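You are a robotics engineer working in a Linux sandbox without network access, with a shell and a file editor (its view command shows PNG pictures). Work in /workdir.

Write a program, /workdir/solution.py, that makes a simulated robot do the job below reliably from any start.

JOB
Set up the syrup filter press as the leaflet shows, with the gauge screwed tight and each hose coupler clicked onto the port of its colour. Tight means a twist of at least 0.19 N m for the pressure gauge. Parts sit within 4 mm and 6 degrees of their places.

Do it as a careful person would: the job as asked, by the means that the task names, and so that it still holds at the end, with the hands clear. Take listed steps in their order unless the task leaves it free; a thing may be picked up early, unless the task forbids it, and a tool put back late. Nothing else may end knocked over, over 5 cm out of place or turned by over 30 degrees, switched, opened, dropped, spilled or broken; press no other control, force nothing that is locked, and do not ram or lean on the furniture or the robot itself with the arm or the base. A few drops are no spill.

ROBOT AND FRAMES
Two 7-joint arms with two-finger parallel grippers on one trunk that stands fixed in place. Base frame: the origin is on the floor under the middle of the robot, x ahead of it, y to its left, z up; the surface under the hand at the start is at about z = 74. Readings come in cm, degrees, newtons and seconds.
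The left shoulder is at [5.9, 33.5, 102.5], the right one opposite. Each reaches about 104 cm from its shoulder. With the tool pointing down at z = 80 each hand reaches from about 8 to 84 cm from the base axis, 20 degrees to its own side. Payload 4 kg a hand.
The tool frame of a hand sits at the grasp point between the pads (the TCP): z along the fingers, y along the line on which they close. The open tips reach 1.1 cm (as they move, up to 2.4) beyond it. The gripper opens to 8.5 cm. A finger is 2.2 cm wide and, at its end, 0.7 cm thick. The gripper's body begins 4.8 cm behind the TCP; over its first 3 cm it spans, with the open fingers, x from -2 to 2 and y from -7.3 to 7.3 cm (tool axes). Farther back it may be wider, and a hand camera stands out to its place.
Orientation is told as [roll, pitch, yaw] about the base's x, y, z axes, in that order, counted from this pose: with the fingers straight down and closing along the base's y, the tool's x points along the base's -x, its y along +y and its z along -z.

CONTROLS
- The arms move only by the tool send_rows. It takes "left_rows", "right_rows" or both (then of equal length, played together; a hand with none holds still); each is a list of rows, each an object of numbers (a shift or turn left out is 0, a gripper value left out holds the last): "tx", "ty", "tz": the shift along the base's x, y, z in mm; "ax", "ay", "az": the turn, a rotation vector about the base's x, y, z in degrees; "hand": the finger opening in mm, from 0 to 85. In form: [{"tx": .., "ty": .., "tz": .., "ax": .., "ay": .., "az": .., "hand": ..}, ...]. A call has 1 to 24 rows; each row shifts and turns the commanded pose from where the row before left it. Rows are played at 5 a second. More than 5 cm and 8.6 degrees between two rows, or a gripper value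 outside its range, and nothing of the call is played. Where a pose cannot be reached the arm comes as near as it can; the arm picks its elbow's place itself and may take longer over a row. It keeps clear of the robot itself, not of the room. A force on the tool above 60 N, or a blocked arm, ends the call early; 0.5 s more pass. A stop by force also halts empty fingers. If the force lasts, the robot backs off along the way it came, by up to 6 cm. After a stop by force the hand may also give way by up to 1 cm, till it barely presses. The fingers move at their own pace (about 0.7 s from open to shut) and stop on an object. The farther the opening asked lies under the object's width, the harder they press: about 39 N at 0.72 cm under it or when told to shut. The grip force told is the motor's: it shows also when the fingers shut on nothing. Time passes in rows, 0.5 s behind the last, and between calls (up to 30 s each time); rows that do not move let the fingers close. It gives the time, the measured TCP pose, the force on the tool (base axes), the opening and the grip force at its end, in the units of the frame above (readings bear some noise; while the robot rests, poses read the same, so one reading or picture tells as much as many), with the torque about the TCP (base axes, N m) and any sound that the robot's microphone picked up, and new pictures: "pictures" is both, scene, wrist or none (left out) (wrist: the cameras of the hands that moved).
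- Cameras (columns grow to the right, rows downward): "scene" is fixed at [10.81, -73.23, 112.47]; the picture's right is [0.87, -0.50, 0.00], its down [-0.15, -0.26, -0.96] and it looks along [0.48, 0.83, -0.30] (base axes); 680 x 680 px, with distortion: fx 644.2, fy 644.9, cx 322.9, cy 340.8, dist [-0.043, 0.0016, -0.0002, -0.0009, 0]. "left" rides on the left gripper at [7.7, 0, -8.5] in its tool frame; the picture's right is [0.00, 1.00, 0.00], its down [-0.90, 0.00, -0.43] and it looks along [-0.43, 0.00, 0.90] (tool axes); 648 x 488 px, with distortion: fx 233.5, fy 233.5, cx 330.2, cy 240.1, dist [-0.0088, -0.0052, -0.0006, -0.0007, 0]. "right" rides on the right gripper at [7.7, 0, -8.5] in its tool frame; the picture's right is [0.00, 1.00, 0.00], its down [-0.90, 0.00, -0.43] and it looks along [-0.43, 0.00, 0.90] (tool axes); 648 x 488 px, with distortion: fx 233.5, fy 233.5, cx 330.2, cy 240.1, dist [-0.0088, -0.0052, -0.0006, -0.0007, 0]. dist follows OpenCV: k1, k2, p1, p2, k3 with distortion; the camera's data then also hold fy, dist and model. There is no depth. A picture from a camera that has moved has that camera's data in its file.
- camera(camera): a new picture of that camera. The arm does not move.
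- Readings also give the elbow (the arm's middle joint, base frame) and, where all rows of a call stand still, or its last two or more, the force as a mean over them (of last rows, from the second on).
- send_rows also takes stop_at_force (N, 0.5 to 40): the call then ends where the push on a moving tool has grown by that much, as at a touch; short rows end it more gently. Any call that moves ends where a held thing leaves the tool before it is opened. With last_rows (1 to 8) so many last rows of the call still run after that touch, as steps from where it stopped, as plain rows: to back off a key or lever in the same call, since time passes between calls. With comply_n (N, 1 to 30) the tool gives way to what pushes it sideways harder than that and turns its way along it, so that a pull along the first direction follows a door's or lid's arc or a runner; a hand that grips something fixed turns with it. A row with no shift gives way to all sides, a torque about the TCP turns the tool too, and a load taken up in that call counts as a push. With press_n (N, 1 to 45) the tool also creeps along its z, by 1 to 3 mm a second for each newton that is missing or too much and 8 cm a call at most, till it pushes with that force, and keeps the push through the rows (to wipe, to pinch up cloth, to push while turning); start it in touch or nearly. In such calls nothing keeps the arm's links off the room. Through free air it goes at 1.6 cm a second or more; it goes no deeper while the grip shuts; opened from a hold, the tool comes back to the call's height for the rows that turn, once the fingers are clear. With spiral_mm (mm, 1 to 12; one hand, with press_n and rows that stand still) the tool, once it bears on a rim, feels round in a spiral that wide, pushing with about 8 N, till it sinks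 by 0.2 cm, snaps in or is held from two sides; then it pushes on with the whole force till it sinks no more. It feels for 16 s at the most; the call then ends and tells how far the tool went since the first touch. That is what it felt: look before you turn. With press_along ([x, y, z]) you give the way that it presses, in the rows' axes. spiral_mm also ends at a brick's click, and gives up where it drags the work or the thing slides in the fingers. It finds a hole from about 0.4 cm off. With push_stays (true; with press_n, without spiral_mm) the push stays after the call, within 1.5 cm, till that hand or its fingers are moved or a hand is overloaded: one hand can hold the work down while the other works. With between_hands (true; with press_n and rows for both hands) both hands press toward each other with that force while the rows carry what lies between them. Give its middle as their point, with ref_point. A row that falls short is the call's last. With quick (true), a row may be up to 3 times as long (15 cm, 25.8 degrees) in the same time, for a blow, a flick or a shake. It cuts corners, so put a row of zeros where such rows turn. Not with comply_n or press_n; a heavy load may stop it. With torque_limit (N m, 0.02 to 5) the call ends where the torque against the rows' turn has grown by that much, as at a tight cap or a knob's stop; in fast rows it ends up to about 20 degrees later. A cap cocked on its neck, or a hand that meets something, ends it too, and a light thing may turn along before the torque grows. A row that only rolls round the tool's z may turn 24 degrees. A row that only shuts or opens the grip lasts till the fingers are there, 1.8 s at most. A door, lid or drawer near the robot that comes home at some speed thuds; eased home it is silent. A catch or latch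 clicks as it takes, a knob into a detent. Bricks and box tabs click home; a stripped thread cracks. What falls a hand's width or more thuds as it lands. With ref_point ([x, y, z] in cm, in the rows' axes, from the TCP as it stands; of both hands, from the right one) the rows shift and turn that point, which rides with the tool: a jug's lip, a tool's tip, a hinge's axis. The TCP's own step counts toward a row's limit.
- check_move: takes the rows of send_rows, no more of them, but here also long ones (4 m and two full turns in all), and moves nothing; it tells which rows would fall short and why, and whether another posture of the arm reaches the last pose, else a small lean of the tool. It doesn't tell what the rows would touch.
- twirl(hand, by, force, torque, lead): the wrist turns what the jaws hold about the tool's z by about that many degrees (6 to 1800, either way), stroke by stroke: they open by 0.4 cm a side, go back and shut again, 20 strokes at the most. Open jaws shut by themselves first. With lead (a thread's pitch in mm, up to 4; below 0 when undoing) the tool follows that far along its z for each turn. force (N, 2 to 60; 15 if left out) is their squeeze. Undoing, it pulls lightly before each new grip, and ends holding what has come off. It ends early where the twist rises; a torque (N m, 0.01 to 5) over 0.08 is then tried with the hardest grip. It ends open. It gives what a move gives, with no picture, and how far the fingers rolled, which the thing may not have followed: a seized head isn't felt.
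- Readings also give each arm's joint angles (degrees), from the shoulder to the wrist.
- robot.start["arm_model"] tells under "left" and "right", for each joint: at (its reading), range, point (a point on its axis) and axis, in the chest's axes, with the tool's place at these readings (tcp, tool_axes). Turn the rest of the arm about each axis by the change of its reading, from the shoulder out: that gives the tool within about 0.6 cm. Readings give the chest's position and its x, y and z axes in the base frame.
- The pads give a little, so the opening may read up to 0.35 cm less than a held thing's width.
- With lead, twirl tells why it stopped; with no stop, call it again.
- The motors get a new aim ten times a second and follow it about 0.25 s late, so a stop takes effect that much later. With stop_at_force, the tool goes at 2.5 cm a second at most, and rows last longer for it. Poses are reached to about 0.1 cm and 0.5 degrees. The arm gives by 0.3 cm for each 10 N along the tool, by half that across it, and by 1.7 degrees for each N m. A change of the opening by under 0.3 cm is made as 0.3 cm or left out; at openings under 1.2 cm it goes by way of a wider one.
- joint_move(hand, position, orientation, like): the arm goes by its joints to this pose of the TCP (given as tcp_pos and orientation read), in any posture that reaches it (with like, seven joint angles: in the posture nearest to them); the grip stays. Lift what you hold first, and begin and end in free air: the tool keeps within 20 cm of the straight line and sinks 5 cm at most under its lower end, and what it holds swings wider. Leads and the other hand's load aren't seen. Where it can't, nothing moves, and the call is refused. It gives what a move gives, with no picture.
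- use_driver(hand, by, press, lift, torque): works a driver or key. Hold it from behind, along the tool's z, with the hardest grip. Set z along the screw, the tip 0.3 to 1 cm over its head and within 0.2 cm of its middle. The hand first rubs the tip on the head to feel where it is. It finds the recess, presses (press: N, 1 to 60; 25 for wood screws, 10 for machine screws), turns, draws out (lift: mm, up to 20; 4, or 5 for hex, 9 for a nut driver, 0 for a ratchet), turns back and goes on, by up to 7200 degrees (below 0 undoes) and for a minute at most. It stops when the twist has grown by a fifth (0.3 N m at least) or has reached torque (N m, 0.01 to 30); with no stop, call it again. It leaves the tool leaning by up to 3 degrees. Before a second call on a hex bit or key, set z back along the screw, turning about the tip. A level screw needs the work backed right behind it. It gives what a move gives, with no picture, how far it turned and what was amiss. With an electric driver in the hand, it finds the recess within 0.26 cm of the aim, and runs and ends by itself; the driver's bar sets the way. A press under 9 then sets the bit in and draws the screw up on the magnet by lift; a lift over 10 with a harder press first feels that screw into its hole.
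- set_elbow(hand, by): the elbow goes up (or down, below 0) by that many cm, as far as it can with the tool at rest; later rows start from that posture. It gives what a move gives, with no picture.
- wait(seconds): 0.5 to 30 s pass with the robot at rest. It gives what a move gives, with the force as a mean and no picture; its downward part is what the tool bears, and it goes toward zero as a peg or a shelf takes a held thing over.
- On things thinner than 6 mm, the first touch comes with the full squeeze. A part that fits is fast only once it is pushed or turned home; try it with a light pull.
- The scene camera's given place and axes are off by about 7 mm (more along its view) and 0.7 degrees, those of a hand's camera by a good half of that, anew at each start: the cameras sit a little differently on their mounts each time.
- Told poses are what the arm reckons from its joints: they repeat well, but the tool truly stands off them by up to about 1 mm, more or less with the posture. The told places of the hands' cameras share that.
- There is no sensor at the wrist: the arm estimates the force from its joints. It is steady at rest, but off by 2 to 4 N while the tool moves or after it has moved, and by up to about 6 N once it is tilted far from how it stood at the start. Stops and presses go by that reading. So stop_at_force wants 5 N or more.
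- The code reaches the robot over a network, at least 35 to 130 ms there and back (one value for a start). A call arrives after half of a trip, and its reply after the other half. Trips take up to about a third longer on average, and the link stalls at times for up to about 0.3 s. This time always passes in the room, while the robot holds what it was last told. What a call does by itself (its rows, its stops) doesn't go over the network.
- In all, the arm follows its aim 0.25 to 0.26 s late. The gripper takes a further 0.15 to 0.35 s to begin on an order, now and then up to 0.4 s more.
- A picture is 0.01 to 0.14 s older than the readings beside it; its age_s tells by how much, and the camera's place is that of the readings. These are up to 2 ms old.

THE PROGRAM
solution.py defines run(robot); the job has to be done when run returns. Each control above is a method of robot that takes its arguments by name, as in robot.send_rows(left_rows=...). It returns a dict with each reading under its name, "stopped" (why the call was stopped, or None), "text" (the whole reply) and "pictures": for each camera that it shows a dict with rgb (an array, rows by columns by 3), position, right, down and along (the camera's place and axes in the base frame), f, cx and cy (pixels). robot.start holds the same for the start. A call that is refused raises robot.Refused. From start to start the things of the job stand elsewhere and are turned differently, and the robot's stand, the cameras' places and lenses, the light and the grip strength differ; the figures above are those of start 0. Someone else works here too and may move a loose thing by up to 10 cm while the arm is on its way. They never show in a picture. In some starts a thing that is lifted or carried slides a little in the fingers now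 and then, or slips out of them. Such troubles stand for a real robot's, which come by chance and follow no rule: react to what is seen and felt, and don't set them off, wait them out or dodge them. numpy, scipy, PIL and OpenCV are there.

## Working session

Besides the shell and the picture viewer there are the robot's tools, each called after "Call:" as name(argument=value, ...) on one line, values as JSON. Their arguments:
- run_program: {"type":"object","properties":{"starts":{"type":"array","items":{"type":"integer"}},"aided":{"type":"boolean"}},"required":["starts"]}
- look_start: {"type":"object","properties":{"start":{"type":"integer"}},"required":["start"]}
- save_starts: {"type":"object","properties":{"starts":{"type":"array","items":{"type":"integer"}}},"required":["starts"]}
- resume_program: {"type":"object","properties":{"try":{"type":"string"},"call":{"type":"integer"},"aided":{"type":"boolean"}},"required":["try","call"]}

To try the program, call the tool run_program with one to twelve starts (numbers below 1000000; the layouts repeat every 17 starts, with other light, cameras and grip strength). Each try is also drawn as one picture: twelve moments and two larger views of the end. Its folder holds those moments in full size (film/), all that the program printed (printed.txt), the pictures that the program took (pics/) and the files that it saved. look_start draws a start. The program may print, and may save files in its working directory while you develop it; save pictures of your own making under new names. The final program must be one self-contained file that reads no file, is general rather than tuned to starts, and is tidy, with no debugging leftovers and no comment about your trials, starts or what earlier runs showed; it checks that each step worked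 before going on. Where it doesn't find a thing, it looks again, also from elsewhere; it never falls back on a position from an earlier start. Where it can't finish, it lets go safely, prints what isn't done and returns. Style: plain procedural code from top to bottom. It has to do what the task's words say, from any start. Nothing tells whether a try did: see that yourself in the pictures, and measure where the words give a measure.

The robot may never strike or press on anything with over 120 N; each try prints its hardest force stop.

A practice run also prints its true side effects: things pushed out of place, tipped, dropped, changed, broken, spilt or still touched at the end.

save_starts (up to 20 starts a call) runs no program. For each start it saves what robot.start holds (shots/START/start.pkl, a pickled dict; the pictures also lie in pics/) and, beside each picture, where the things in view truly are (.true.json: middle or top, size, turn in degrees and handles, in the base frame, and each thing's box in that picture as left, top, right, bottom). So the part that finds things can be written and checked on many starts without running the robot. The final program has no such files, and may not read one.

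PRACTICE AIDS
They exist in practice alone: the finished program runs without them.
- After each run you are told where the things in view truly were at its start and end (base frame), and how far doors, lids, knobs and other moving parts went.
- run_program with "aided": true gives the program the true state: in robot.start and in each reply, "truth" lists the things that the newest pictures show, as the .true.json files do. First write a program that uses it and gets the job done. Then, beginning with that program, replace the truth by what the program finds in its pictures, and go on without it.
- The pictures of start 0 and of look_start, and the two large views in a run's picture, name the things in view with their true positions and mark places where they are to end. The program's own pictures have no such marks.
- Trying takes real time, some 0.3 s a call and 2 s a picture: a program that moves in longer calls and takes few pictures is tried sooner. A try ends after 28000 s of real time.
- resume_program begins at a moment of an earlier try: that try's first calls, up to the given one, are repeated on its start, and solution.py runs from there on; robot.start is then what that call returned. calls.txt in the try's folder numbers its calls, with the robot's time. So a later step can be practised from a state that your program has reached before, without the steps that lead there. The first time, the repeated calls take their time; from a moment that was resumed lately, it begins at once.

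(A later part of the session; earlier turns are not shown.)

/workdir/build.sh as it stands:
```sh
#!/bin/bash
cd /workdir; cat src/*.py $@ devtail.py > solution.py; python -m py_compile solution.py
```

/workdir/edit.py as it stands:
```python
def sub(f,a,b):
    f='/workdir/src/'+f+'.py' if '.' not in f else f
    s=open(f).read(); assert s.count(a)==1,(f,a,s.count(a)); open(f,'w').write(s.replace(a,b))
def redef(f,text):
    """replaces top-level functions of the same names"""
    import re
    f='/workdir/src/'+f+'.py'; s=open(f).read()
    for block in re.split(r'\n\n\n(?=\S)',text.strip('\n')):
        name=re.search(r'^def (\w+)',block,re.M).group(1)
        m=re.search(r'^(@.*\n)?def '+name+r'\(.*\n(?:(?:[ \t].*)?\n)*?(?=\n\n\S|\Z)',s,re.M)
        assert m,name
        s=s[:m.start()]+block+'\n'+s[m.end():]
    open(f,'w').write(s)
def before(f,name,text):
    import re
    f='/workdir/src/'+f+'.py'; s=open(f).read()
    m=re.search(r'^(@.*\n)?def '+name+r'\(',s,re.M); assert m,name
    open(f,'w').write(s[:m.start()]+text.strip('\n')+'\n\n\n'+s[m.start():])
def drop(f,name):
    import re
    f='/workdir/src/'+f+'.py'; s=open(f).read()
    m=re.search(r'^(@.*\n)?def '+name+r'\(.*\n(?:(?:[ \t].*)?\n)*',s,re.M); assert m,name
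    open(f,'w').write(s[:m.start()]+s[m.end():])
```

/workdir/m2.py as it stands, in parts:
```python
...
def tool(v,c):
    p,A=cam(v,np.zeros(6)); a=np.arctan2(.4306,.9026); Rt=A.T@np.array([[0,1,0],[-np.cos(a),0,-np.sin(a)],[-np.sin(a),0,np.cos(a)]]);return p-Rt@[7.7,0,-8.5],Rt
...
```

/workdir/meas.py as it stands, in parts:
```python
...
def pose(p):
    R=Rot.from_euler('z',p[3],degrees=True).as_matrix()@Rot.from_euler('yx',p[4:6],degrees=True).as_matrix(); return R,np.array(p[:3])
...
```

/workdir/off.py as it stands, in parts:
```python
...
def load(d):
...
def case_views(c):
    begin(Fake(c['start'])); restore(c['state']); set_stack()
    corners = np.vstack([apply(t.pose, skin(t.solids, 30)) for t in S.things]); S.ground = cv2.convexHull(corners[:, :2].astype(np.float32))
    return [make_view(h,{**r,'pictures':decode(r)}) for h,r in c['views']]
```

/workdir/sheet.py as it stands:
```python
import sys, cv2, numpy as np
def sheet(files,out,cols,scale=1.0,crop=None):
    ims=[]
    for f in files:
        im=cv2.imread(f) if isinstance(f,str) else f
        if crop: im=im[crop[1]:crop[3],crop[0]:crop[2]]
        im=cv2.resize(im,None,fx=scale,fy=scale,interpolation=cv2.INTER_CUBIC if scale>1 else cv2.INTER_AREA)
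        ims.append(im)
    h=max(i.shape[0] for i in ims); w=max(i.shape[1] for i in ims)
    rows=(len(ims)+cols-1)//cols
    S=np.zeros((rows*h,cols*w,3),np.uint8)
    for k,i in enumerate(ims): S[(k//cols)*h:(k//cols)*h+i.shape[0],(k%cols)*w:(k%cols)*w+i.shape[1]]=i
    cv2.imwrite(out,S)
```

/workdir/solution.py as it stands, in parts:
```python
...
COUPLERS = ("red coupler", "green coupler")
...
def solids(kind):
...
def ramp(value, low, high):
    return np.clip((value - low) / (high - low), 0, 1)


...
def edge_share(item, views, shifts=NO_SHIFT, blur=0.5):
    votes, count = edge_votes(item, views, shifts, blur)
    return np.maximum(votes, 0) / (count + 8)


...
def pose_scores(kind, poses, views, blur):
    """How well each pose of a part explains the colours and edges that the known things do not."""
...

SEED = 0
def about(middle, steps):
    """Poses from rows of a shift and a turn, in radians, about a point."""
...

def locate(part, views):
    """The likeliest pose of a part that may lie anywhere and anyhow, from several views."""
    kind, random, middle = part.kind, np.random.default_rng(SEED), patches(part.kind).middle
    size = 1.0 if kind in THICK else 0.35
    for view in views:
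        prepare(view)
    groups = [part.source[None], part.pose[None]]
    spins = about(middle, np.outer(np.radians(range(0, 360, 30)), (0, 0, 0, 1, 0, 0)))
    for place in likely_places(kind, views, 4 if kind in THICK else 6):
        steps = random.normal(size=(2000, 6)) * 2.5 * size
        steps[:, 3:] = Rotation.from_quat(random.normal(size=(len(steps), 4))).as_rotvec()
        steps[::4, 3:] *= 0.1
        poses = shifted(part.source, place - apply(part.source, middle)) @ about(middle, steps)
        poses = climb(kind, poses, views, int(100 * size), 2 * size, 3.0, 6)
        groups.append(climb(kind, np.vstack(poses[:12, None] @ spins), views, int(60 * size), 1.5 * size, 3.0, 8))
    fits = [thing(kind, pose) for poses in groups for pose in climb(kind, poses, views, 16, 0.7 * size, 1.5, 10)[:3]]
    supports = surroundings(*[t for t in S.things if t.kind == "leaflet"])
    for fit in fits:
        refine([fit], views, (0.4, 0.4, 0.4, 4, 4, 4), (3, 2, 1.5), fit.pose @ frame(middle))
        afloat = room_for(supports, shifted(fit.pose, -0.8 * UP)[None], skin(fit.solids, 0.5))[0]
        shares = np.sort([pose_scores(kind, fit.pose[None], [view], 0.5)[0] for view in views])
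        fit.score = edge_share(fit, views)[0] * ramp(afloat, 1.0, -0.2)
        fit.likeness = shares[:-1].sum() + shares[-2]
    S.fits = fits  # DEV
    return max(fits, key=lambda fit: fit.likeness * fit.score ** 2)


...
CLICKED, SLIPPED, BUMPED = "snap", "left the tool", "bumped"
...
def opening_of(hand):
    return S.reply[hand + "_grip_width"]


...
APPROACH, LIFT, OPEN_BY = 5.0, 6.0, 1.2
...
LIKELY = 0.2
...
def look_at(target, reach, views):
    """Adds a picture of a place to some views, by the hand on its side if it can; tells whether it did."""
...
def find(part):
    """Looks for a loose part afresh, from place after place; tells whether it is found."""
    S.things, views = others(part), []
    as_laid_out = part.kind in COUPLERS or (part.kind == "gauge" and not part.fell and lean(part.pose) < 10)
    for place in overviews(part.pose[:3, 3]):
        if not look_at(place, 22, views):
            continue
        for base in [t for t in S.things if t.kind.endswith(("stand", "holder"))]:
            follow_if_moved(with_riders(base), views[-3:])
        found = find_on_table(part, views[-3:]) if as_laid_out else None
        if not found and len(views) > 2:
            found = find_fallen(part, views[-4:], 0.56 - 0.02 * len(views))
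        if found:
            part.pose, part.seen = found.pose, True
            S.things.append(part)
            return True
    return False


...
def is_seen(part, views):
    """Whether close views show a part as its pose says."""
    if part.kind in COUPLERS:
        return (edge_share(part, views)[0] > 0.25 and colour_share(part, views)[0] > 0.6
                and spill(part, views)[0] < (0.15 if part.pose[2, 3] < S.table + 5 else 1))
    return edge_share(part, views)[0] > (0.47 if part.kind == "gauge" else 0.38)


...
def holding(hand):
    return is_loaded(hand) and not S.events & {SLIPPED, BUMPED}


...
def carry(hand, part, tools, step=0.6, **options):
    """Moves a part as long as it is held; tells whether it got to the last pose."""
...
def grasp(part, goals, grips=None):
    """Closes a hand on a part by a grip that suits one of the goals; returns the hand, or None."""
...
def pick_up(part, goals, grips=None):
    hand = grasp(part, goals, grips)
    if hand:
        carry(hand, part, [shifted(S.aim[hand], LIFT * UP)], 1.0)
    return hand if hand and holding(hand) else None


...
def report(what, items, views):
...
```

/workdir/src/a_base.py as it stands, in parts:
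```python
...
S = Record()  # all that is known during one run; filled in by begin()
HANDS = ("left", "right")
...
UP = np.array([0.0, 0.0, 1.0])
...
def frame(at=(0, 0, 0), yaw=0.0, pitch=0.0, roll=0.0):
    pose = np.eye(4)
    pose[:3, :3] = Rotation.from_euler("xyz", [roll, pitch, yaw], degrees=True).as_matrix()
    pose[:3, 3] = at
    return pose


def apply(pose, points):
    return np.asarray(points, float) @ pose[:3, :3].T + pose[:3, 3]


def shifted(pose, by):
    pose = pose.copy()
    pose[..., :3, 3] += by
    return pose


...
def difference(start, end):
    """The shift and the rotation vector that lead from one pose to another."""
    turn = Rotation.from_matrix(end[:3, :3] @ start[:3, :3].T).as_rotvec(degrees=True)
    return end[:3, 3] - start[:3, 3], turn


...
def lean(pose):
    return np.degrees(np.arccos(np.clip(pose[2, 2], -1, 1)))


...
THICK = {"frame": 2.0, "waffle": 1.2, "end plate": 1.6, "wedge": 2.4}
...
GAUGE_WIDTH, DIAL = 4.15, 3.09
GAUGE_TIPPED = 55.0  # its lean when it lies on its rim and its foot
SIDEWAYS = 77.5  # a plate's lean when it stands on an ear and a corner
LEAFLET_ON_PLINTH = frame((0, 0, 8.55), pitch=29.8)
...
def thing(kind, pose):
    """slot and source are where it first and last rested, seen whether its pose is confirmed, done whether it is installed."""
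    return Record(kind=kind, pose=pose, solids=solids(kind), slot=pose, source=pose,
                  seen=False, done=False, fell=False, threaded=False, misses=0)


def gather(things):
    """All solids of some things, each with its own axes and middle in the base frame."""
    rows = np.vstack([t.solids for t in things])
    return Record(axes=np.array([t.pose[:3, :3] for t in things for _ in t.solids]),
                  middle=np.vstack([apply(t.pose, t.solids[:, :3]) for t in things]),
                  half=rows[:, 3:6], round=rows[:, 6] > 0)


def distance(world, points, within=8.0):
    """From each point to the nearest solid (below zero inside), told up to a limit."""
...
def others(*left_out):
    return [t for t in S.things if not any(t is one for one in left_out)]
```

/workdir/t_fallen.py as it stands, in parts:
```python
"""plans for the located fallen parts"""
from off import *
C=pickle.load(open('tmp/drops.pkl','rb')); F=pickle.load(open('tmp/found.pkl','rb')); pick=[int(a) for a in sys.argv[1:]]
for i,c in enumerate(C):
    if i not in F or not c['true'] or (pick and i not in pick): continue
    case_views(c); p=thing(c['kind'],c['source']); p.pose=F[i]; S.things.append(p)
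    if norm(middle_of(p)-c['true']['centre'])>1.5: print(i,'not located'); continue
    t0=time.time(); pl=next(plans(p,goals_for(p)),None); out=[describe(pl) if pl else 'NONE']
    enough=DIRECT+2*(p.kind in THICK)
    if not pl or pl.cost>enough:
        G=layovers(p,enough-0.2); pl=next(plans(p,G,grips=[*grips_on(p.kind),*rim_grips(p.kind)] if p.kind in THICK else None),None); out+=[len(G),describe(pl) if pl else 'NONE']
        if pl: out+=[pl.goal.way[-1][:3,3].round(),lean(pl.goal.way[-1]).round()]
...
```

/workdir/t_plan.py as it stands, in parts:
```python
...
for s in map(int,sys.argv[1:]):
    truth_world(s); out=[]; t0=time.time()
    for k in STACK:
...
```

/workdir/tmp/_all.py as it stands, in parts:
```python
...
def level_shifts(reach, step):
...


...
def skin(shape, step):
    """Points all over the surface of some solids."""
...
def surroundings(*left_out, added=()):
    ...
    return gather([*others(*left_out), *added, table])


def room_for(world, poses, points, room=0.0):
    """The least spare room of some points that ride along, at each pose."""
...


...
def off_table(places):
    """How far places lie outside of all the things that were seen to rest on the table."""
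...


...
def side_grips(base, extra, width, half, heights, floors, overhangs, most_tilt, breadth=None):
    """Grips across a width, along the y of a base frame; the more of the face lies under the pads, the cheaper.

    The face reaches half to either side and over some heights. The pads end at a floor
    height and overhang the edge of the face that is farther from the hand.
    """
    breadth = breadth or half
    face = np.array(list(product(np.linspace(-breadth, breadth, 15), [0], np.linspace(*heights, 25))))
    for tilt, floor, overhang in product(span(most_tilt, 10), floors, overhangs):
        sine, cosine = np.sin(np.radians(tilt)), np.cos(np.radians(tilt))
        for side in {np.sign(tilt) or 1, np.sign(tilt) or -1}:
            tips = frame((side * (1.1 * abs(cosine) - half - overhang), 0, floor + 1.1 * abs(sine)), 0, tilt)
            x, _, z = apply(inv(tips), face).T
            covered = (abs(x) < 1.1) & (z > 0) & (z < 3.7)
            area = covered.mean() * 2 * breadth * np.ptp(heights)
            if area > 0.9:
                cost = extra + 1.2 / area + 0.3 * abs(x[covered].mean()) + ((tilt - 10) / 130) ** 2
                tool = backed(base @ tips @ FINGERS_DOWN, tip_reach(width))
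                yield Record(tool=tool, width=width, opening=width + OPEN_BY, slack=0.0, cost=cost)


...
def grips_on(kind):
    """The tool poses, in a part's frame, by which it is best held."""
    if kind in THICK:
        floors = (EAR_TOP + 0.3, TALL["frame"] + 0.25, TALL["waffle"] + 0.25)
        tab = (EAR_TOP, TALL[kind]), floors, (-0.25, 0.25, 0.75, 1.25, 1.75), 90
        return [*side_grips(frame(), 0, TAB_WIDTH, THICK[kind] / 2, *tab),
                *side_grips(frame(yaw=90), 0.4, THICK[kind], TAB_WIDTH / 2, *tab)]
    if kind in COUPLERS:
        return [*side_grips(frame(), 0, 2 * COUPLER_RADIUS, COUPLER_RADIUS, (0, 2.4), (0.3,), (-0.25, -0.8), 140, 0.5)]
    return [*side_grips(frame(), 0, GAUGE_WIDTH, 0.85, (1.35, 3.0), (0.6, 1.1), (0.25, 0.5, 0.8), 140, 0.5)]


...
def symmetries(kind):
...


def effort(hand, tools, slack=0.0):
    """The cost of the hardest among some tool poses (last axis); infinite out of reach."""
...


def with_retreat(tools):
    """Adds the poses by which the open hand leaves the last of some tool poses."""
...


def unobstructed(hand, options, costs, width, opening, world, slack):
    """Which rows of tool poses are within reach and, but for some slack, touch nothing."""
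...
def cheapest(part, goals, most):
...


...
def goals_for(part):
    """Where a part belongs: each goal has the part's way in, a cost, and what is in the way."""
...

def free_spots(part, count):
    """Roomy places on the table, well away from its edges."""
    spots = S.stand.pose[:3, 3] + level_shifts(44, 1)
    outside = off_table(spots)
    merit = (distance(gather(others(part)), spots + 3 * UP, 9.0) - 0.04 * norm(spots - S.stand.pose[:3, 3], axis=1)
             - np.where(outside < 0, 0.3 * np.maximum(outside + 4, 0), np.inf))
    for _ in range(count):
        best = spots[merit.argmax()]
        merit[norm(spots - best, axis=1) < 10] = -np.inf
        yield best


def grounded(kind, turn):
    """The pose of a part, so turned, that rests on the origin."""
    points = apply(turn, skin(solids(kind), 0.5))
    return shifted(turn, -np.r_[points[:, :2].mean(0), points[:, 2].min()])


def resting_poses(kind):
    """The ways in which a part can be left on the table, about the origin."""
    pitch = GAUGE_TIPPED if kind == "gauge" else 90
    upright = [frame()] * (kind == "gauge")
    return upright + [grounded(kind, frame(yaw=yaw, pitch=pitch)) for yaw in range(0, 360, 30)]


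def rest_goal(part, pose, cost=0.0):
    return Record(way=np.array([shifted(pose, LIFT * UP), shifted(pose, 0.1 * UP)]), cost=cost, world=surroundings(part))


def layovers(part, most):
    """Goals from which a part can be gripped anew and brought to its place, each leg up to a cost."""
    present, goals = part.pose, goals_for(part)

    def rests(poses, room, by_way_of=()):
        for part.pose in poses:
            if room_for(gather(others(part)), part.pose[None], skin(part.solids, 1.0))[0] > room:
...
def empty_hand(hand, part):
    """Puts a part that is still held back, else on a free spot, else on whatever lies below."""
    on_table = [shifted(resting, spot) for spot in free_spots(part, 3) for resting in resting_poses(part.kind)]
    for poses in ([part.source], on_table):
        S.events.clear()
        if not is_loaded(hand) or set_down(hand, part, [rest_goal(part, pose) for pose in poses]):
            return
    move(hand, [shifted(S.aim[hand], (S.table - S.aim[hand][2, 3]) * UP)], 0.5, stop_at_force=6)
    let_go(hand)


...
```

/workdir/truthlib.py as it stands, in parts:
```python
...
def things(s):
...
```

```bash
cd /workdir && ./py - <<'E'
from off import *
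C=pickle.load(open('tmp/drops.pkl','rb')); F=pickle.load(open('tmp/found.pkl','rb'))
for i in (4,19,23):
    c=C[i]; case_views(c); p=thing(c['kind'],c['source']); p.pose=F[i]; S.things.append(p)
    G=layovers(p,1.8); W=surroundings(p); print(i,p.pose[:3,3],[g.way[-1][:3,3].round() for g in G[:1]],S.stand.pose[:3,3])
    res={}
    for g in grips_on('gauge'):
        tilt=round((180-lean(g.tool))*np.sign(g.tool[2,0]+1e-6))
        if abs(tilt)<100: continue
        r=[]
        for ways in ([np.array([shifted(p.pose,6*UP),p.pose])],[x.way for x in G]):
            n=0;m=0
            for h in HANDS:
                for way in ways:
                    k=with_retreat(way@symmetries('gauge')[:,None]@g.tool); e=effort(h,k); m+=np.isfinite(e).sum(); n+=len(unobstructed(h,k,e,g.width,g.opening,W,0))
            r+=[m,n]
        res.setdefault(tilt,[]).append(r)
    for t in res: print(t,np.array(res[t]).tolist())
E
```

```text
4 [34.68 31.17 77.03] [array([71., 37., 74.])] [48.19  4.12 74.  ]
-130 [[6, 1, 44, 0], [6, 1, 44, 0], [7, 2, 43, 0]]
-120 [[3, 0, 53, 0], [3, 0, 54, 0], [3, 0, 54, 0], [3, 0, 54, 0]]
-110 [[2, 0, 63, 0], [2, 0, 62, 0], [2, 0, 62, 0], [2, 0, 63, 0], [2, 0, 62, 0], [2, 0, 61, 0]]
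-100 [[2, 0, 70, 0], [2, 0, 70, 0], [2, 0, 69, 0], [2, 0, 72, 0], [2, 0, 70, 0], [2, 0, 70, 0]]
100 [[14, 0, 49, 0], [14, 0, 49, 0], [14, 0, 47, 0], [14, 0, 50, 0], [14, 0, 46, 0], [14, 0, 46, 0]]
110 [[15, 0, 42, 0], [15, 0, 43, 0], [15, 0, 43, 0], [15, 0, 43, 0], [15, 0, 43, 0], [16, 0, 42, 0]]
120 [[20, 0, 36, 0], [21, 0, 37, 0], [20, 0, 37, 0], [20, 0, 38, 0]]
130 [[22, 2, 29, 0], [22, 1, 29, 0], [23, 2, 28, 0]]
19 [59.42 14.23 77.98] [array([82., 38., 74.])] [69.53  6.43 74.  ]
-130 [[12, 4, 16, 0], [12, 4, 16, 0], [12, 4, 16, 0]]
-120 [[7, 0, 22, 0], [7, 0, 23, 0], [7, 0, 23, 0], [7, 0, 23, 0]]
-110 [[5, 0, 36, 0], [5, 0, 35, 0], [5, 0, 34, 0], [5, 0, 35, 0], [5, 0, 35, 0], [5, 0, 34, 0]]
-100 [[5, 0, 39, 0], [5, 0, 40, 0], [5, 0, 39, 0], [5, 0, 39, 0], [5, 0, 38, 0], [5, 0, 39, 0]]
100 [[16, 0, 23, 0], [16, 0, 23, 0], [16, 0, 22, 0], [16, 0, 23, 0], [16, 0, 22, 0], [16, 0, 22, 0]]
110 [[17, 0, 18, 0], [17, 0, 17, 0], [17, 0, 17, 0], [17, 0, 19, 0], [17, 0, 19, 0], [17, 0, 18, 0]]
120 [[18, 0, 10, 0], [18, 0, 10, 0], [18, 0, 10, 0], [18, 0, 10, 0]]
130 [[21, 0, 7, 0], [21, 0, 7, 0], [21, 0, 7, 0]]
23 [31.97 17.45 77.07] [array([62., 46., 74.])] [44.03 12.96 74.  ]
-130 [[6, 0, 50, 0], [6, 1, 50, 0], [6, 1, 49, 0]]
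-120 [[3, 0, 57, 0], [3, 0, 56, 0], [3, 0, 56, 0], [3, 0, 56, 0]]
-110 [[2, 0, 69, 0], [2, 0, 68, 0], [2, 0, 67, 0], [2, 0, 69, 0], [2, 0, 68, 0], [2, 0, 68, 0]]
-100 [[2, 0, 75, 1], [2, 0, 75, 1], [2, 0, 75, 0], [3, 0, 76, 1], [3, 0, 75, 1], [2, 0, 75, 1]]
100 [[13, 0, 53, 1], [13, 0, 52, 1], [13, 0, 52, 0], [14, 0, 52, 1], [14, 0, 52, 1], [13, 0, 52, 1]]
110 [[15, 0, 45, 1], [15, 0, 45, 1], [15, 0, 44, 0], [15, 0, 45, 1], [15, 0, 44, 1], [15, 0, 44, 1]]
120 [[21, 0, 39, 0], [21, 0, 38, 0], [21, 0, 38, 0], [21, 0, 38, 0]]
130 [[22, 2, 29, 0], [22, 2, 29, 0], [22, 2, 29, 0]]
```

```bash
cd /workdir && ./py - <<'E'
from edit import *
redef('d_plan','''
def free_spots(part, count):
    """Roomy places on the table, well away from its edges."""
    spots = S.stand.pose[:3, 3] + level_shifts(44, 1)
    outside, near = off_table(spots), (S.stand.pose[:3, 3] + part.pose[:3, 3]) / 2
    merit = (distance(gather(others(part)), spots + 3 * UP, 9.0) - 0.04 * norm(spots - near, axis=1)
             - np.where(outside < 0, 0.3 * np.maximum(outside + 4, 0), np.inf))
    for _ in range(count):
        best = spots[merit.argmax()]
        merit[norm(spots - best, axis=1) < 10] = -np.inf
        yield best


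def resting_poses(kind, spot):
    """The ways in which a part can be left at a spot of the table."""
    turns = [frame()] * (kind == "gauge") + [frame(yaw=yaw, pitch=90) for yaw in range(0, 360, 30)]
    return [shifted(grounded(kind, turn), spot) for turn in turns]


def layovers(part, most):
    """Goals from which a part can be gripped anew and brought to its place, if need be by way of an upright rest."""
    found, present, goals = [], part.pose, goals_for(part)
    rolls = (0, SIDEWAYS, -SIDEWAYS) if part.kind in THICK else ()
    groups = [(-0.2, [part.slot @ grounded(part.kind, frame(roll=roll)) for roll in rolls])]
    groups += [(0.8, resting_poses(part.kind, spot)) for spot in free_spots(part, 4)]
    for room, poses in groups:
        for part.pose in poses if len(found) < 8 else ():
            if room_for(gather(others(part)), part.pose[None], skin(part.solids, 1.0))[0] > room:
                upright = [goal for goal in found if lean(goal.way[-1]) < 80]
                cost = min(cheapest(part, goals, most), 0.5 + cheapest(part, upright, 2 * most))
                if cost < np.inf:
                    found.append(rest_goal(part, part.pose, cost + 0.02 * norm(difference(present, part.pose)[0])))
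    part.pose = present
    return found
''')
sub('a_base','''GAUGE_TIPPED = 55.0  # its lean when it lies on its rim and its foot
''','')
sub('f_steps','[shifted(resting, spot) for spot in free_spots(part, 3) for resting in resting_poses(part.kind)]','[pose for spot in free_spots(part, 3) for pose in resting_poses(part.kind, spot)]')
sub('t_plan.py',"out=[]; t0","S.ground=cv2.convexHull(np.vstack([apply(t.pose, skin(t.solids, 30)) for t in S.things])[:,:2].astype(np.float32)); out=[]; t0")
E
./py t_fallen.py 4 7 13 14 19 23 32 > tmp/a.txt & ./py t_plan.py 0 1 2 3 4 5 6 7 8 9 10 11 12 13 14 15 16 > tmp/b.txt; wait; cat tmp/a.txt tmp/b.txt
```

```text
4 gauge [35. 31. 75.] 176.0 NONE 11 NONE 36
7 waffle [34. -5. 75.] 90.0 NONE 3 r1.3/90g:3.4 [ 55. -28.  75.] 0.0 9
13 green coupler [ 36. -44.  75.] 95.0 NONE 10 r2.3/80g:2.8 [ 38. -25.  75.] 90.0 7
14 end plate [53. 44. 75.] 89.0 NONE 6 l3.0/50g:2.1 [67. 42. 75.] 0.0 8
19 gauge [60. 14. 76.] 166.0 NONE 13 r4.2/-130g:3.8 [56.  4. 76.] 90.0 28
23 gauge [32. 17. 76.] 176.0 NONE 15 l4.2/130g:4.0 [37. -7. 76.] 90.0 38
32 wedge [ 41. -13.  80.] 124.0 NONE 15 r1.3/90g:3.1 [ 41. -37.  75.] 0.0 7
0 | r2.3/60:1.1 l2.3/60:1.6 r2.3/60:1.1 r2.3/50:1.1 | l4.2/10:0.8 3
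1 | l2.3/-70:1.2 l2.3/-70:1.2 l2.3/-80:1.2 l2.3/-70:1.3 | r4.2/30:0.8 2
2 | r2.3/60:1.1 r2.3/50:1.1 r2.3/70:1.2 l2.3/80:1.4 | r4.2/20:0.8 2Traceback (most recent call last):
  File "/workdir/t_plan.py", line 16, in <module>
    if not p: G=layovers(part); p=next(plans(part,G),None) or next(plans(part,G,grips=list(pinches(part))),None); out.append(f'[{len(G)} {time.time()-t1:.0f}s]')
                ~~~~~~~~^^^^^^
TypeError: layovers() missing 1 required positional argument: 'most'
```

```bash
cd /workdir && ./py - <<'E'
from edit import *
sub('d_plan','(0.6, 1.1), (0.25, 0.5, 0.8), 140, 0.5)','(0.6, 1.1, 1.4), (0.25, 0.5, 0.8), 150, 0.5)')
sub('t_plan.py',"layovers(part)","layovers(part,1.8)")
E
./py t_fallen.py 4 19 23  > tmp/a.txt & ./py t_plan.py 0 1 2 3 4 5 6 7 8 9 10 11 12 13 14 15 16 > tmp/b.txt; wait; cat tmp/a.txt tmp/b.txt
```

```text
4 gauge [35. 31. 75.] 176.0 NONE 11 NONE 61
19 gauge [60. 14. 76.] 166.0 NONE 13 r4.2/-130g:3.5 [56.  4. 76.] 90.0 45
23 gauge [32. 17. 76.] 176.0 NONE 15 l4.2/130g:4.0 [37. -7. 76.] 90.0 62
0 | r2.3/60:1.1 l2.3/60:1.6 r2.3/60:1.1 r2.3/50:1.1 | l4.2/10:0.8 3
1 | l2.3/-70:1.2 l2.3/-70:1.2 l2.3/-80:1.2 l2.3/-70:1.3 | r4.2/30:0.8 2
2 | r2.3/60:1.1 r2.3/50:1.1 r2.3/70:1.2 l2.3/80:1.4 | r4.2/20:0.8 3
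3 | l2.3/-80:1.3 [11 5s] l2.3/100g:2.4 l2.3/-70:1.2 l2.3/-70:1.2 | l4.2/0:0.8 9
4 1=l2.0/30:1.3 2=r1.2/20:1.2 3=l3.0/20:1.5 4=r1.2/20g:2.0>l3.0/10:1.1 5=l3.0/20:1.4 6=r1.2/20g:2.7>l3.0/10:0.9 7=l3.0/40:1.3 8=l3.0/-70:1.4 9=r2.4/30:1.6 | r2.3/80:1.2 r2.3/60:1.1 r2.3/80:1.0 r2.3/70:1.0 | l4.2/40:0.9 3
5 | l2.3/-70:1.3 l2.3/-70:1.3 [11 14s] r1.1/84g:4.9 [8 16s] r1.1/84g:4.7 | l4.2/10:0.8 33
6 | [10 14s] l4.6/82gs0.07:4.2 [10 15s] l4.6/82gs0.02:4.2 l2.3/-80:1.3 l2.3/-80:1.2 | l4.2/0:0.8 33
7 1=r2.0/60:1.0 2=r3.0/50:1.6 3=l2.0/20g:2.1>r3.0/60:0.8 4=r3.0/50:1.6 5=l2.0/20g:2.1>r3.0/50:0.7 6=r3.0/40:1.7 7=l2.0/20g:2.3>r3.0/50:0.7 8=l3.0/30:1.2 | r2.3/90:1.2 l2.3/80:1.5 r2.3/90:1.4 [8 6s] l2.3/-90g:4.1 | l4.2/30:0.9 10
8 | r2.3/50:1.1 l2.3/-60:1.2 [8 5s] l2.3/100g:2.5 l2.3/-80:1.8 | r4.2/30:0.9 8
9 | r2.3/50:1.2 r2.3/50:1.4 r2.3/50:1.2 r2.3/50:1.4 | l4.2/-20:0.9 3
10 | [8 3s] r2.3/90g:3.1 r2.3/-90:1.8 [12 9s] l2.3/80g:2.7 r2.3/-90:1.9 | l4.2/0:0.8 15
11 | [14 17s] l1.1/-91g:4.3 [14 18s] l1.1/-91g:4.3 l2.3/-70:1.2 r2.3/50:1.1 | r4.2/10:0.8 39
12 2=r1.2/20:1.3 3=l2.0/20g:2.1>r3.0/50:0.7 4=r3.0/50:1.7 5=l3.0/30g:2.3>r3.0/50:0.7 6=r3.0/70:1.2 7=l3.0/30g:2.3>r3.0/50:0.7 8=l3.0/30:1.1 | [15 12s] r4.6/88g:4.9 [15 11s] r4.6/88g:4.9 r2.3/-90:1.3 [12 2s] l2.3/100g:2.8 | l4.2/20:0.9 29
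13 | l2.3/-50:1.3 l2.3/-50:1.3 [12 2s] l2.3/110g:3.0 l2.3/80:1.8 | r4.2/0:0.8 5
14 | [9 11s] l4.6/90g:3.5 [12 11s] l4.6/90g:3.5 [9 3s] l2.3/110g:3.6 [12 3s] l2.3/110g:3.6 | l4.2/10:0.9 33
15 | [12 5s] r2.3/-90g:3.8 r2.3/-90:1.8 r2.3/-70:1.4 r2.3/-70:1.4 | r4.2/10:0.8 7
16 | l2.3/-90:1.8 l2.3/80:1.5 [10 10s] l1.1/70gs0.20:5.6 [10 11s] l1.1/70gs0.20:5.5 | l4.2/-40:1.0 24
```

```bash
cd /workdir && ./py - <<'E'
from edit import *
sub('d_plan','(0.6, 1.1, 1.4), (0.25, 0.5, 0.8), 150, 0.5)','(0.6, 1.1), (0.25, 0.5, 0.8), 150, 0.5)')
sub('d_plan','''sine, cosine = np.sin(np.radians(tilt)), np.cos(np.radians(tilt))''','''sine, cosine = np.sin(np.radians(min(abs(tilt), 90))), np.cos(np.radians(tilt))''')
sub('d_plan','floor + 1.1 * abs(sine))','floor + 1.1 * sine)')
E
./py t_fallen.py 4   > tmp/a.txt & ./py t_fallen.py 19 23 > tmp/b.txt; wait; cat tmp/a.txt tmp/b.txt; ./pr 019_start46 'guess|located|AGAIN' 200 | head -20;  ./pr 019_start50 'guess|located|AGAIN' 200 | head -12; ./pr 018_start32 'guess|located|AGAIN' 200 | head -12
```

```text
4 gauge [35. 31. 75.] 176.0 NONE 11 NONE 41
19 gauge [60. 14. 76.] 166.0 NONE 13 r4.2/-130g:3.6 [56.  4. 76.] 90.0 30
23 gauge [32. 17. 76.] 176.0 NONE 15 l4.2/140g:4.2 [37. -8. 76.] 90.0 41
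guess frame [ 71.33  35.55  80.55  -1.09  -0.77 -66.78] edge 0.6 col 0.85 err [ 0.13 -0.05 -0.05] true yaw -67.0 tilt 0
located frame [ 69.28  40.26  80.6    0.72   0.15 -67.06] edge 0.62 col 1.0 err [0.08 0.06 0.  ] true yaw -67.0 tilt 0
AGAIN frame
guess frame [ 69.32  40.16  80.57  -0.64  -0.12 -66.92] edge 0.66 col 0.72 err [ 0.12 -0.04 -0.03] true yaw -67.0 tilt 0
located frame [ 71.27  35.56  80.59  -0.64  -0.21 -66.91] edge 0.71 col 0.81 err [ 0.07 -0.04 -0.01] true yaw -67.0 tilt 0
AGAIN frame
guess frame [ 69.26  40.27  80.59   0.64   0.29 -66.88] edge 0.61 col 1.0 err [ 0.06  0.07 -0.01] true yaw -67.0 tilt 0
located frame [ 69.28  40.24  80.59   0.46   0.07 -66.9 ] edge 0.64 col 0.9 err [ 0.08  0.04 -0.01] true yaw -67.0 tilt 0
AGAIN frame
guess frame [ 69.32  40.26  80.54   0.68  -0.02 -67.03] edge 0.65 col 0.24 err [ 0.12  0.06 -0.06] true yaw -67.0 tilt 0
located frame [ 69.35  40.2   80.59  -0.03  -0.16 -66.97] edge 0.77 col 1.0 err [ 0.15 -0.   -0.01] true yaw -67.0 tilt 0
AGAIN frame
guess frame [ 69.31  40.22  80.59   0.14   0.37 -66.74] edge 0.63 col 0.77 err [ 0.11  0.02 -0.01] true yaw -67.0 tilt 0
located frame [ 69.3   40.21  80.59  -0.02   0.02 -66.77] edge 0.65 col 1.0 err [ 0.1   0.01 -0.01] true yaw -67.0 tilt 0
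AGAIN frame
guess frame [ 69.3   40.19  80.58  -0.22   0.09 -66.78] edge 0.64 col 0.81 err [ 0.1  -0.01 -0.02] true yaw -67.0 tilt 0
located frame [ 71.25  35.52  80.51  -0.97   0.37 -67.12] edge 0.77 col 0.61 err [ 0.05 -0.08 -0.09] true yaw -67.0 tilt 0
AGAIN frame
guess frame [ 71.28  35.56  80.57  -0.53  -0.19 -66.81] edge 0.63 col 0.75 err [ 0.08 -0.04 -0.03] true yaw -67.0 tilt 0
located frame [ 69.3   40.2   80.59   0.15  -0.08 -67.01] edge 0.66 col 0.96 err [ 0.1  -0.   -0.01] true yaw -67.0 tilt 0
guess frame [ 48.8   49.39  82.06 -12.19  -0.74 -82.19] edge 0.42 col 1.0 err [ 0.   -1.01  0.26] true yaw -87.0 tilt 0
located frame [ 48.82  50.4   81.84  -0.02  -0.19 -87.73] edge 0.69 col 1.0 err [ 0.02 -0.    0.04] true yaw -87.0 tilt 0
AGAIN frame
guess frame [ 49.    47.17  81.88  -0.4    0.08 -87.86] edge 0.66 col 1.0 err [0.   0.07 0.08] true yaw 92.0 tilt 0
located frame [ 49.    47.13  81.82  -0.12  -0.19 -87.24] edge 0.72 col 1.0 err [0.   0.03 0.02] true yaw 92.0 tilt 0
AGAIN frame
guess frame [ 49.01  47.43  82.     4.11   0.38 -87.49] edge 0.68 col 1.0 err [0.01 0.33 0.2 ] true yaw 92.0 tilt 0
located frame [ 48.86  50.47  81.89   1.31   0.04 -87.9 ] edge 0.69 col 1.0 err [0.06 0.07 0.09] true yaw -87.0 tilt 0
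AGAIN frame
guess frame [ 48.84  50.42  81.98  -0.19  -0.16 -87.81] edge 0.65 col 1.0 err [0.04 0.02 0.18] true yaw -87.0 tilt 0
located frame [ 48.83  50.4   81.9   -0.02  -0.   -87.71] edge 0.76 col 1.0 err [0.03 0.   0.1 ] true yaw -87.0 tilt 0
AGAIN frame
guess waffle [  4.69 -31.63  80.67 -77.83 -42.33  -6.56] edge 0.26 col 0.66 err [ -8.31 -12.53   0.37] true yaw -89.0 tilt 148
located waffle [  5.36 -31.64  80.43 -90.98 -23.92 168.87] edge 0.12 col 0.69 err [ -7.64 -12.54   0.13] true yaw -89.0 tilt 148
guess waffle [  4.19 -31.85  80.73 -82.69 -37.53 -11.57] edge 0.22 col 0.59 err [ -8.81 -12.75   0.43] true yaw -89.0 tilt 148
located waffle [ 12.92 -19.11  80.4   -2.74 147.91  91.42] edge 0.59 col 0.62 err [-0.08 -0.01  0.1 ] true yaw -89.0 tilt 148
AGAIN waffle
guess waffle [ 12.85 -19.13  80.46  -3.89 147.25  92.21] edge 0.75 col 0.99 err [-0.15 -0.03  0.16] true yaw -89.0 tilt 148
located waffle [ 12.93 -19.12  80.38  -2.49 147.86  91.19] edge 0.68 col 0.7 err [-0.07 -0.02  0.08] true yaw -89.0 tilt 148
AGAIN waffle
guess waffle [ 12.89 -19.12  80.38  -1.98 147.62  90.84] edge 0.72 col 0.79 err [-0.11 -0.02  0.08] true yaw -89.0 tilt 148
located waffle [ 12.9  -19.12  80.36  -2.27 147.7   91.12] edge 0.7 col 0.86 err [-0.1  -0.02  0.06] true yaw -89.0 tilt 148
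AGAIN waffle
guess waffle [ 12.91 -19.16  80.31  -1.15 147.74  90.34] edge 0.73 col 0.95 err [-0.09 -0.06  0.01] true yaw -89.0 tilt 148
```

```bash
cd /workdir && ./py - <<'E'
from edit import *
redef('e_steps','''
def find_fallen(part, views, least, refuted):
    """A part in any pose, confirmed from two sides with at least some share of its edges, or None.

    Places that a close look does not confirm are added to the refuted ones.
    """
    large, guess = part.kind in THICK, locate(part, views, refuted)
    for _ in range(2):
        report('guess', [guess], views)  # DEV
        if guess.score < LIKELY:
            break
        place, close = guess.place, []
        S.things.append(guess)
        for _ in range(2):
            look_at(place, 18 if large else 10, close)
        S.things, guess.source = others(guess), part.source
        guess = locate(guess, views[-2:] + close if large or len(close) < 2 else close)
        report('located', [guess], close)  # DEV
        clear = close and is_seen(guess, close) and guess.score > (LIKELY if part.kind in COUPLERS else least)
        if clear and norm(guess.place - place) < (3 if large else 1.5):
            return guess
        refuted.append(place)
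        if not clear:
            break
    return None
''')
sub('e_steps','S.things, views = others(part), []','S.things, views, refuted = others(part), [], []')
sub('e_steps','0.56 - 0.02 * len(views))','0.56 - 0.02 * len(views), refuted)')
sub('b_wsearch','SEED = 0\n','')
sub('b_wsearch','default_rng(SEED)','default_rng(len(refuted))')
sub('b_wsearch','''def locate(part, views):
    """The likeliest pose of a part that may lie anywhere and anyhow, from several views."""''','''def locate(part, views, refuted=()):
    """The likeliest pose of a part that may lie anyhow and anywhere, but hardly at a refuted place."""''')
sub('b_wsearch','''        shares = np.sort([pose_scores(kind, fit.pose[None], [view], 0.5)[0] for view in views])
        fit.score = edge_share(fit, views)[0] * ramp(afloat, 1.0, -0.2)
        fit.likeness = shares[:-1].sum() + shares[-2]
''','''        apart = room_for(supports, fit.pose[None], fit.solids[:2, :3])[0] > 0
        shares = np.sort([pose_scores(kind, fit.pose[None], [view], 0.5)[0] for view in views])
        fit.place, fit.score = apply(fit.pose, middle), edge_share(fit, views)[0] * ramp(afloat, 1.0, -0.2) * apart
        fit.likeness = (shares[:-1].sum() + shares[-2]) / 4 ** sum(norm(fit.place - place) < 2.5 for place in refuted)
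''')
sub('f_steps','''    hand = grasp(part, goals, grips)
    if hand:
        carry(hand, part, [shifted(S.aim[hand], LIFT * UP)], 1.0)
    return hand if hand and holding(hand) else None
''','''    """Grasps and lifts a part, by feel if it has fallen and may be caught; returns the hand, or None."""
    hand = grasp(part, goals, grips)
    if hand:
        carry(hand, part, [shifted(S.aim[hand], LIFT * UP)], 1.0, **{"stop_at_force": 15} if part.fell else {})
    return hand if hand and holding(hand) else None
''')
E
cat > tmp/inject.py <<'E'


import sys as _sys
_call = call
DROPS = Record(chance=0.45, left=4, random=None, kinds=None)
def call(name, **k):
    """opens the fingers on the way, to practise finding a fallen part"""
    f = _sys._getframe(2); hand = 'left' if 'left_rows' in k else 'right'
    if DROPS.random is None: DROPS.random = np.random.default_rng(int(np.asarray(S.robot.start['pictures']['left']['rgb']).sum()))
    load = f.f_locals.get('load') if f.f_code.co_name == 'travel' else None
    if name == 'send_rows' and load is not None and DROPS.left and len(k[hand + '_rows']) > 5 and not getattr(load, 'dropped', 0) and (DROPS.kinds is None or load.kind in DROPS.kinds) and DROPS.random.random() < DROPS.chance:
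        rows = [dict(r) for r in k[hand + '_rows']]; at = int(DROPS.random.integers(2, len(rows) - 2)); DROPS.left -= 1; load.dropped = 1
        rows[at]['hand'] = 10 * opening_of(hand) + 8
        _call(name, **{hand + '_rows': rows[:at + 3]})
        _call(name, **{hand + '_rows': [{'hand': 0.0}, {}]})
        print('DROPPED', load.kind, at, len(rows), S.reply[hand + '_tcp_pos'])
        S.reply = {**S.reply, 'stopped': 'the held thing left the tool'}; S.events.add(SLIPPED)
        return S.reply
    return _call(name, **k)
E
./build.sh tmp/inject.py; python -m pyflakes solution.py 2>&1 | head; ./py t_locate.py 3 6 7 10 14 15 25 32 36
```

```text
python3.13: No module named pyflakes
6 frame err 0.12 tilt 29.0 29 seed 0 1.2 score [558.] edge [0.68] t 10
       [59.2 39.2 83.9] 29.0 520 0.68
       [59.2 39.2 83.9] 29.0 519 0.68
       [59.2 39.2 83.9] 29.0 516 0.68
       [58.9 40.2 81.7] 20.0 181 0.23
       [55.  63.5 76.1] 86.0 139 0.11
       [55.4 64.1 75.7] 87.0 157 0.1
7 waffle err 0.25 tilt 89.0 90 seed 0 1.4 score [990.] edge [0.73] t 9
       [33.6 -4.8 74.7] 89.0 949 0.73
       [33.6 -4.8 74.7] 90.0 944 0.72
       [33.6 -4.8 74.7] 90.0 926 0.73
       [33.5 -4.8 74.8] 91.0 945 0.72
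       [33.6 -4.8 74.7] 90.0 928 0.72
       [33.5 -4.8 74.7] 90.0 926 0.72
10 frame err 0.17 tilt 1.0 0 seed 2 4.2 score [376.] edge [0.64] t 10
       [48.9 39.7 80.6] 1.0 312 0.64
       [48.9 39.7 80.7] 1.0 301 0.64
       [49.3 40.  81. ] 7.0 228 0.58
       [49.3 40.1 81. ] 8.0 226 0.56
       [49.  40.1 80.7] 8.0 181 0.6
       [48.7 39.8 81.3] 143.0 217 0.52
14 end plate err 0.13 tilt 89.0 90 seed 0 3.3 score [673.] edge [0.63] t 9
       [52.6 44.2 74.9] 89.0 624 0.63
       [52.6 44.2 74.9] 89.0 623 0.63
       [52.6 44.2 74.9] 89.0 624 0.63
       [52.7 43.8 77.2] 82.0 304 0.13
       [53.  43.7 76.1] 86.0 264 0.11
       [86.2 24.6 90.2] 79.0 22 0.36
15 wedge err 0.08 tilt 74.0 74 seed 0 5.6 score [453.] edge [0.66] t 7
       [ 50.6 -12.9  80.6] 74.0 428 0.66
       [ 50.6 -12.9  80.5] 74.0 427 0.66
       [ 50.5 -12.8  81.2] 81.0 296 0.4
       [ 70.3 -13.8  85.7] 61.0 4 0.63
       [ 67.8 -15.8  81.7] 5.0 3 0.17
       [ 47.5 -10.1  97. ] 18.0 -76 0.0
25 frame err 0.13 tilt 29.0 28 seed 0 5.9 score [445.] edge [0.63] t 10
       [45.  28.7 80.4] 29.0 400 0.63
       [44.9 30.7 81.1] 140.0 193 0.29
       [45.  30.7 81.1] 155.0 197 0.26
       [47.  43.7 80.5] 25.0 38 0.0
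       [45.5 26.4 93.8] 6.0 -216 0.0
       [62.5  1.8 84. ] 137.0 1 0.0
32 wedge err 0.15 tilt 124.0 123 seed 0 2.6 score [561.] edge [0.63] t 7
       [ 41.3 -13.1  79.5] 124.0 539 0.63
       [ 41.3 -13.1  79.5] 124.0 542 0.63
       [ 42.3 -18.9  90.5] 22.0 -200 0.0
       [ 42.4 -11.9  76.3] 87.0 274 0.0
       [51.9  8.  92.7] 54.0 0 0.04
       [53.1  8.4 91.8] 55.0 0 0.3
36 waffle err 0.19 tilt 54.0 51 seed 0 10.6 score [381.] edge [0.81] t 8
       [ 41.5 -17.6  83. ] 54.0 379 0.81
       [ 41.5 -17.6  83. ] 54.0 367 0.81
       [ 41.5 -17.6  83. ] 54.0 356 0.81
       [ 41.2 -19.1  82.7] 19.0 111 0.34
       [  6.3 -31.7  80.2] 122.0 287 0.13
       [  4.2 -32.9  80. ] 153.0 319 0.1
```

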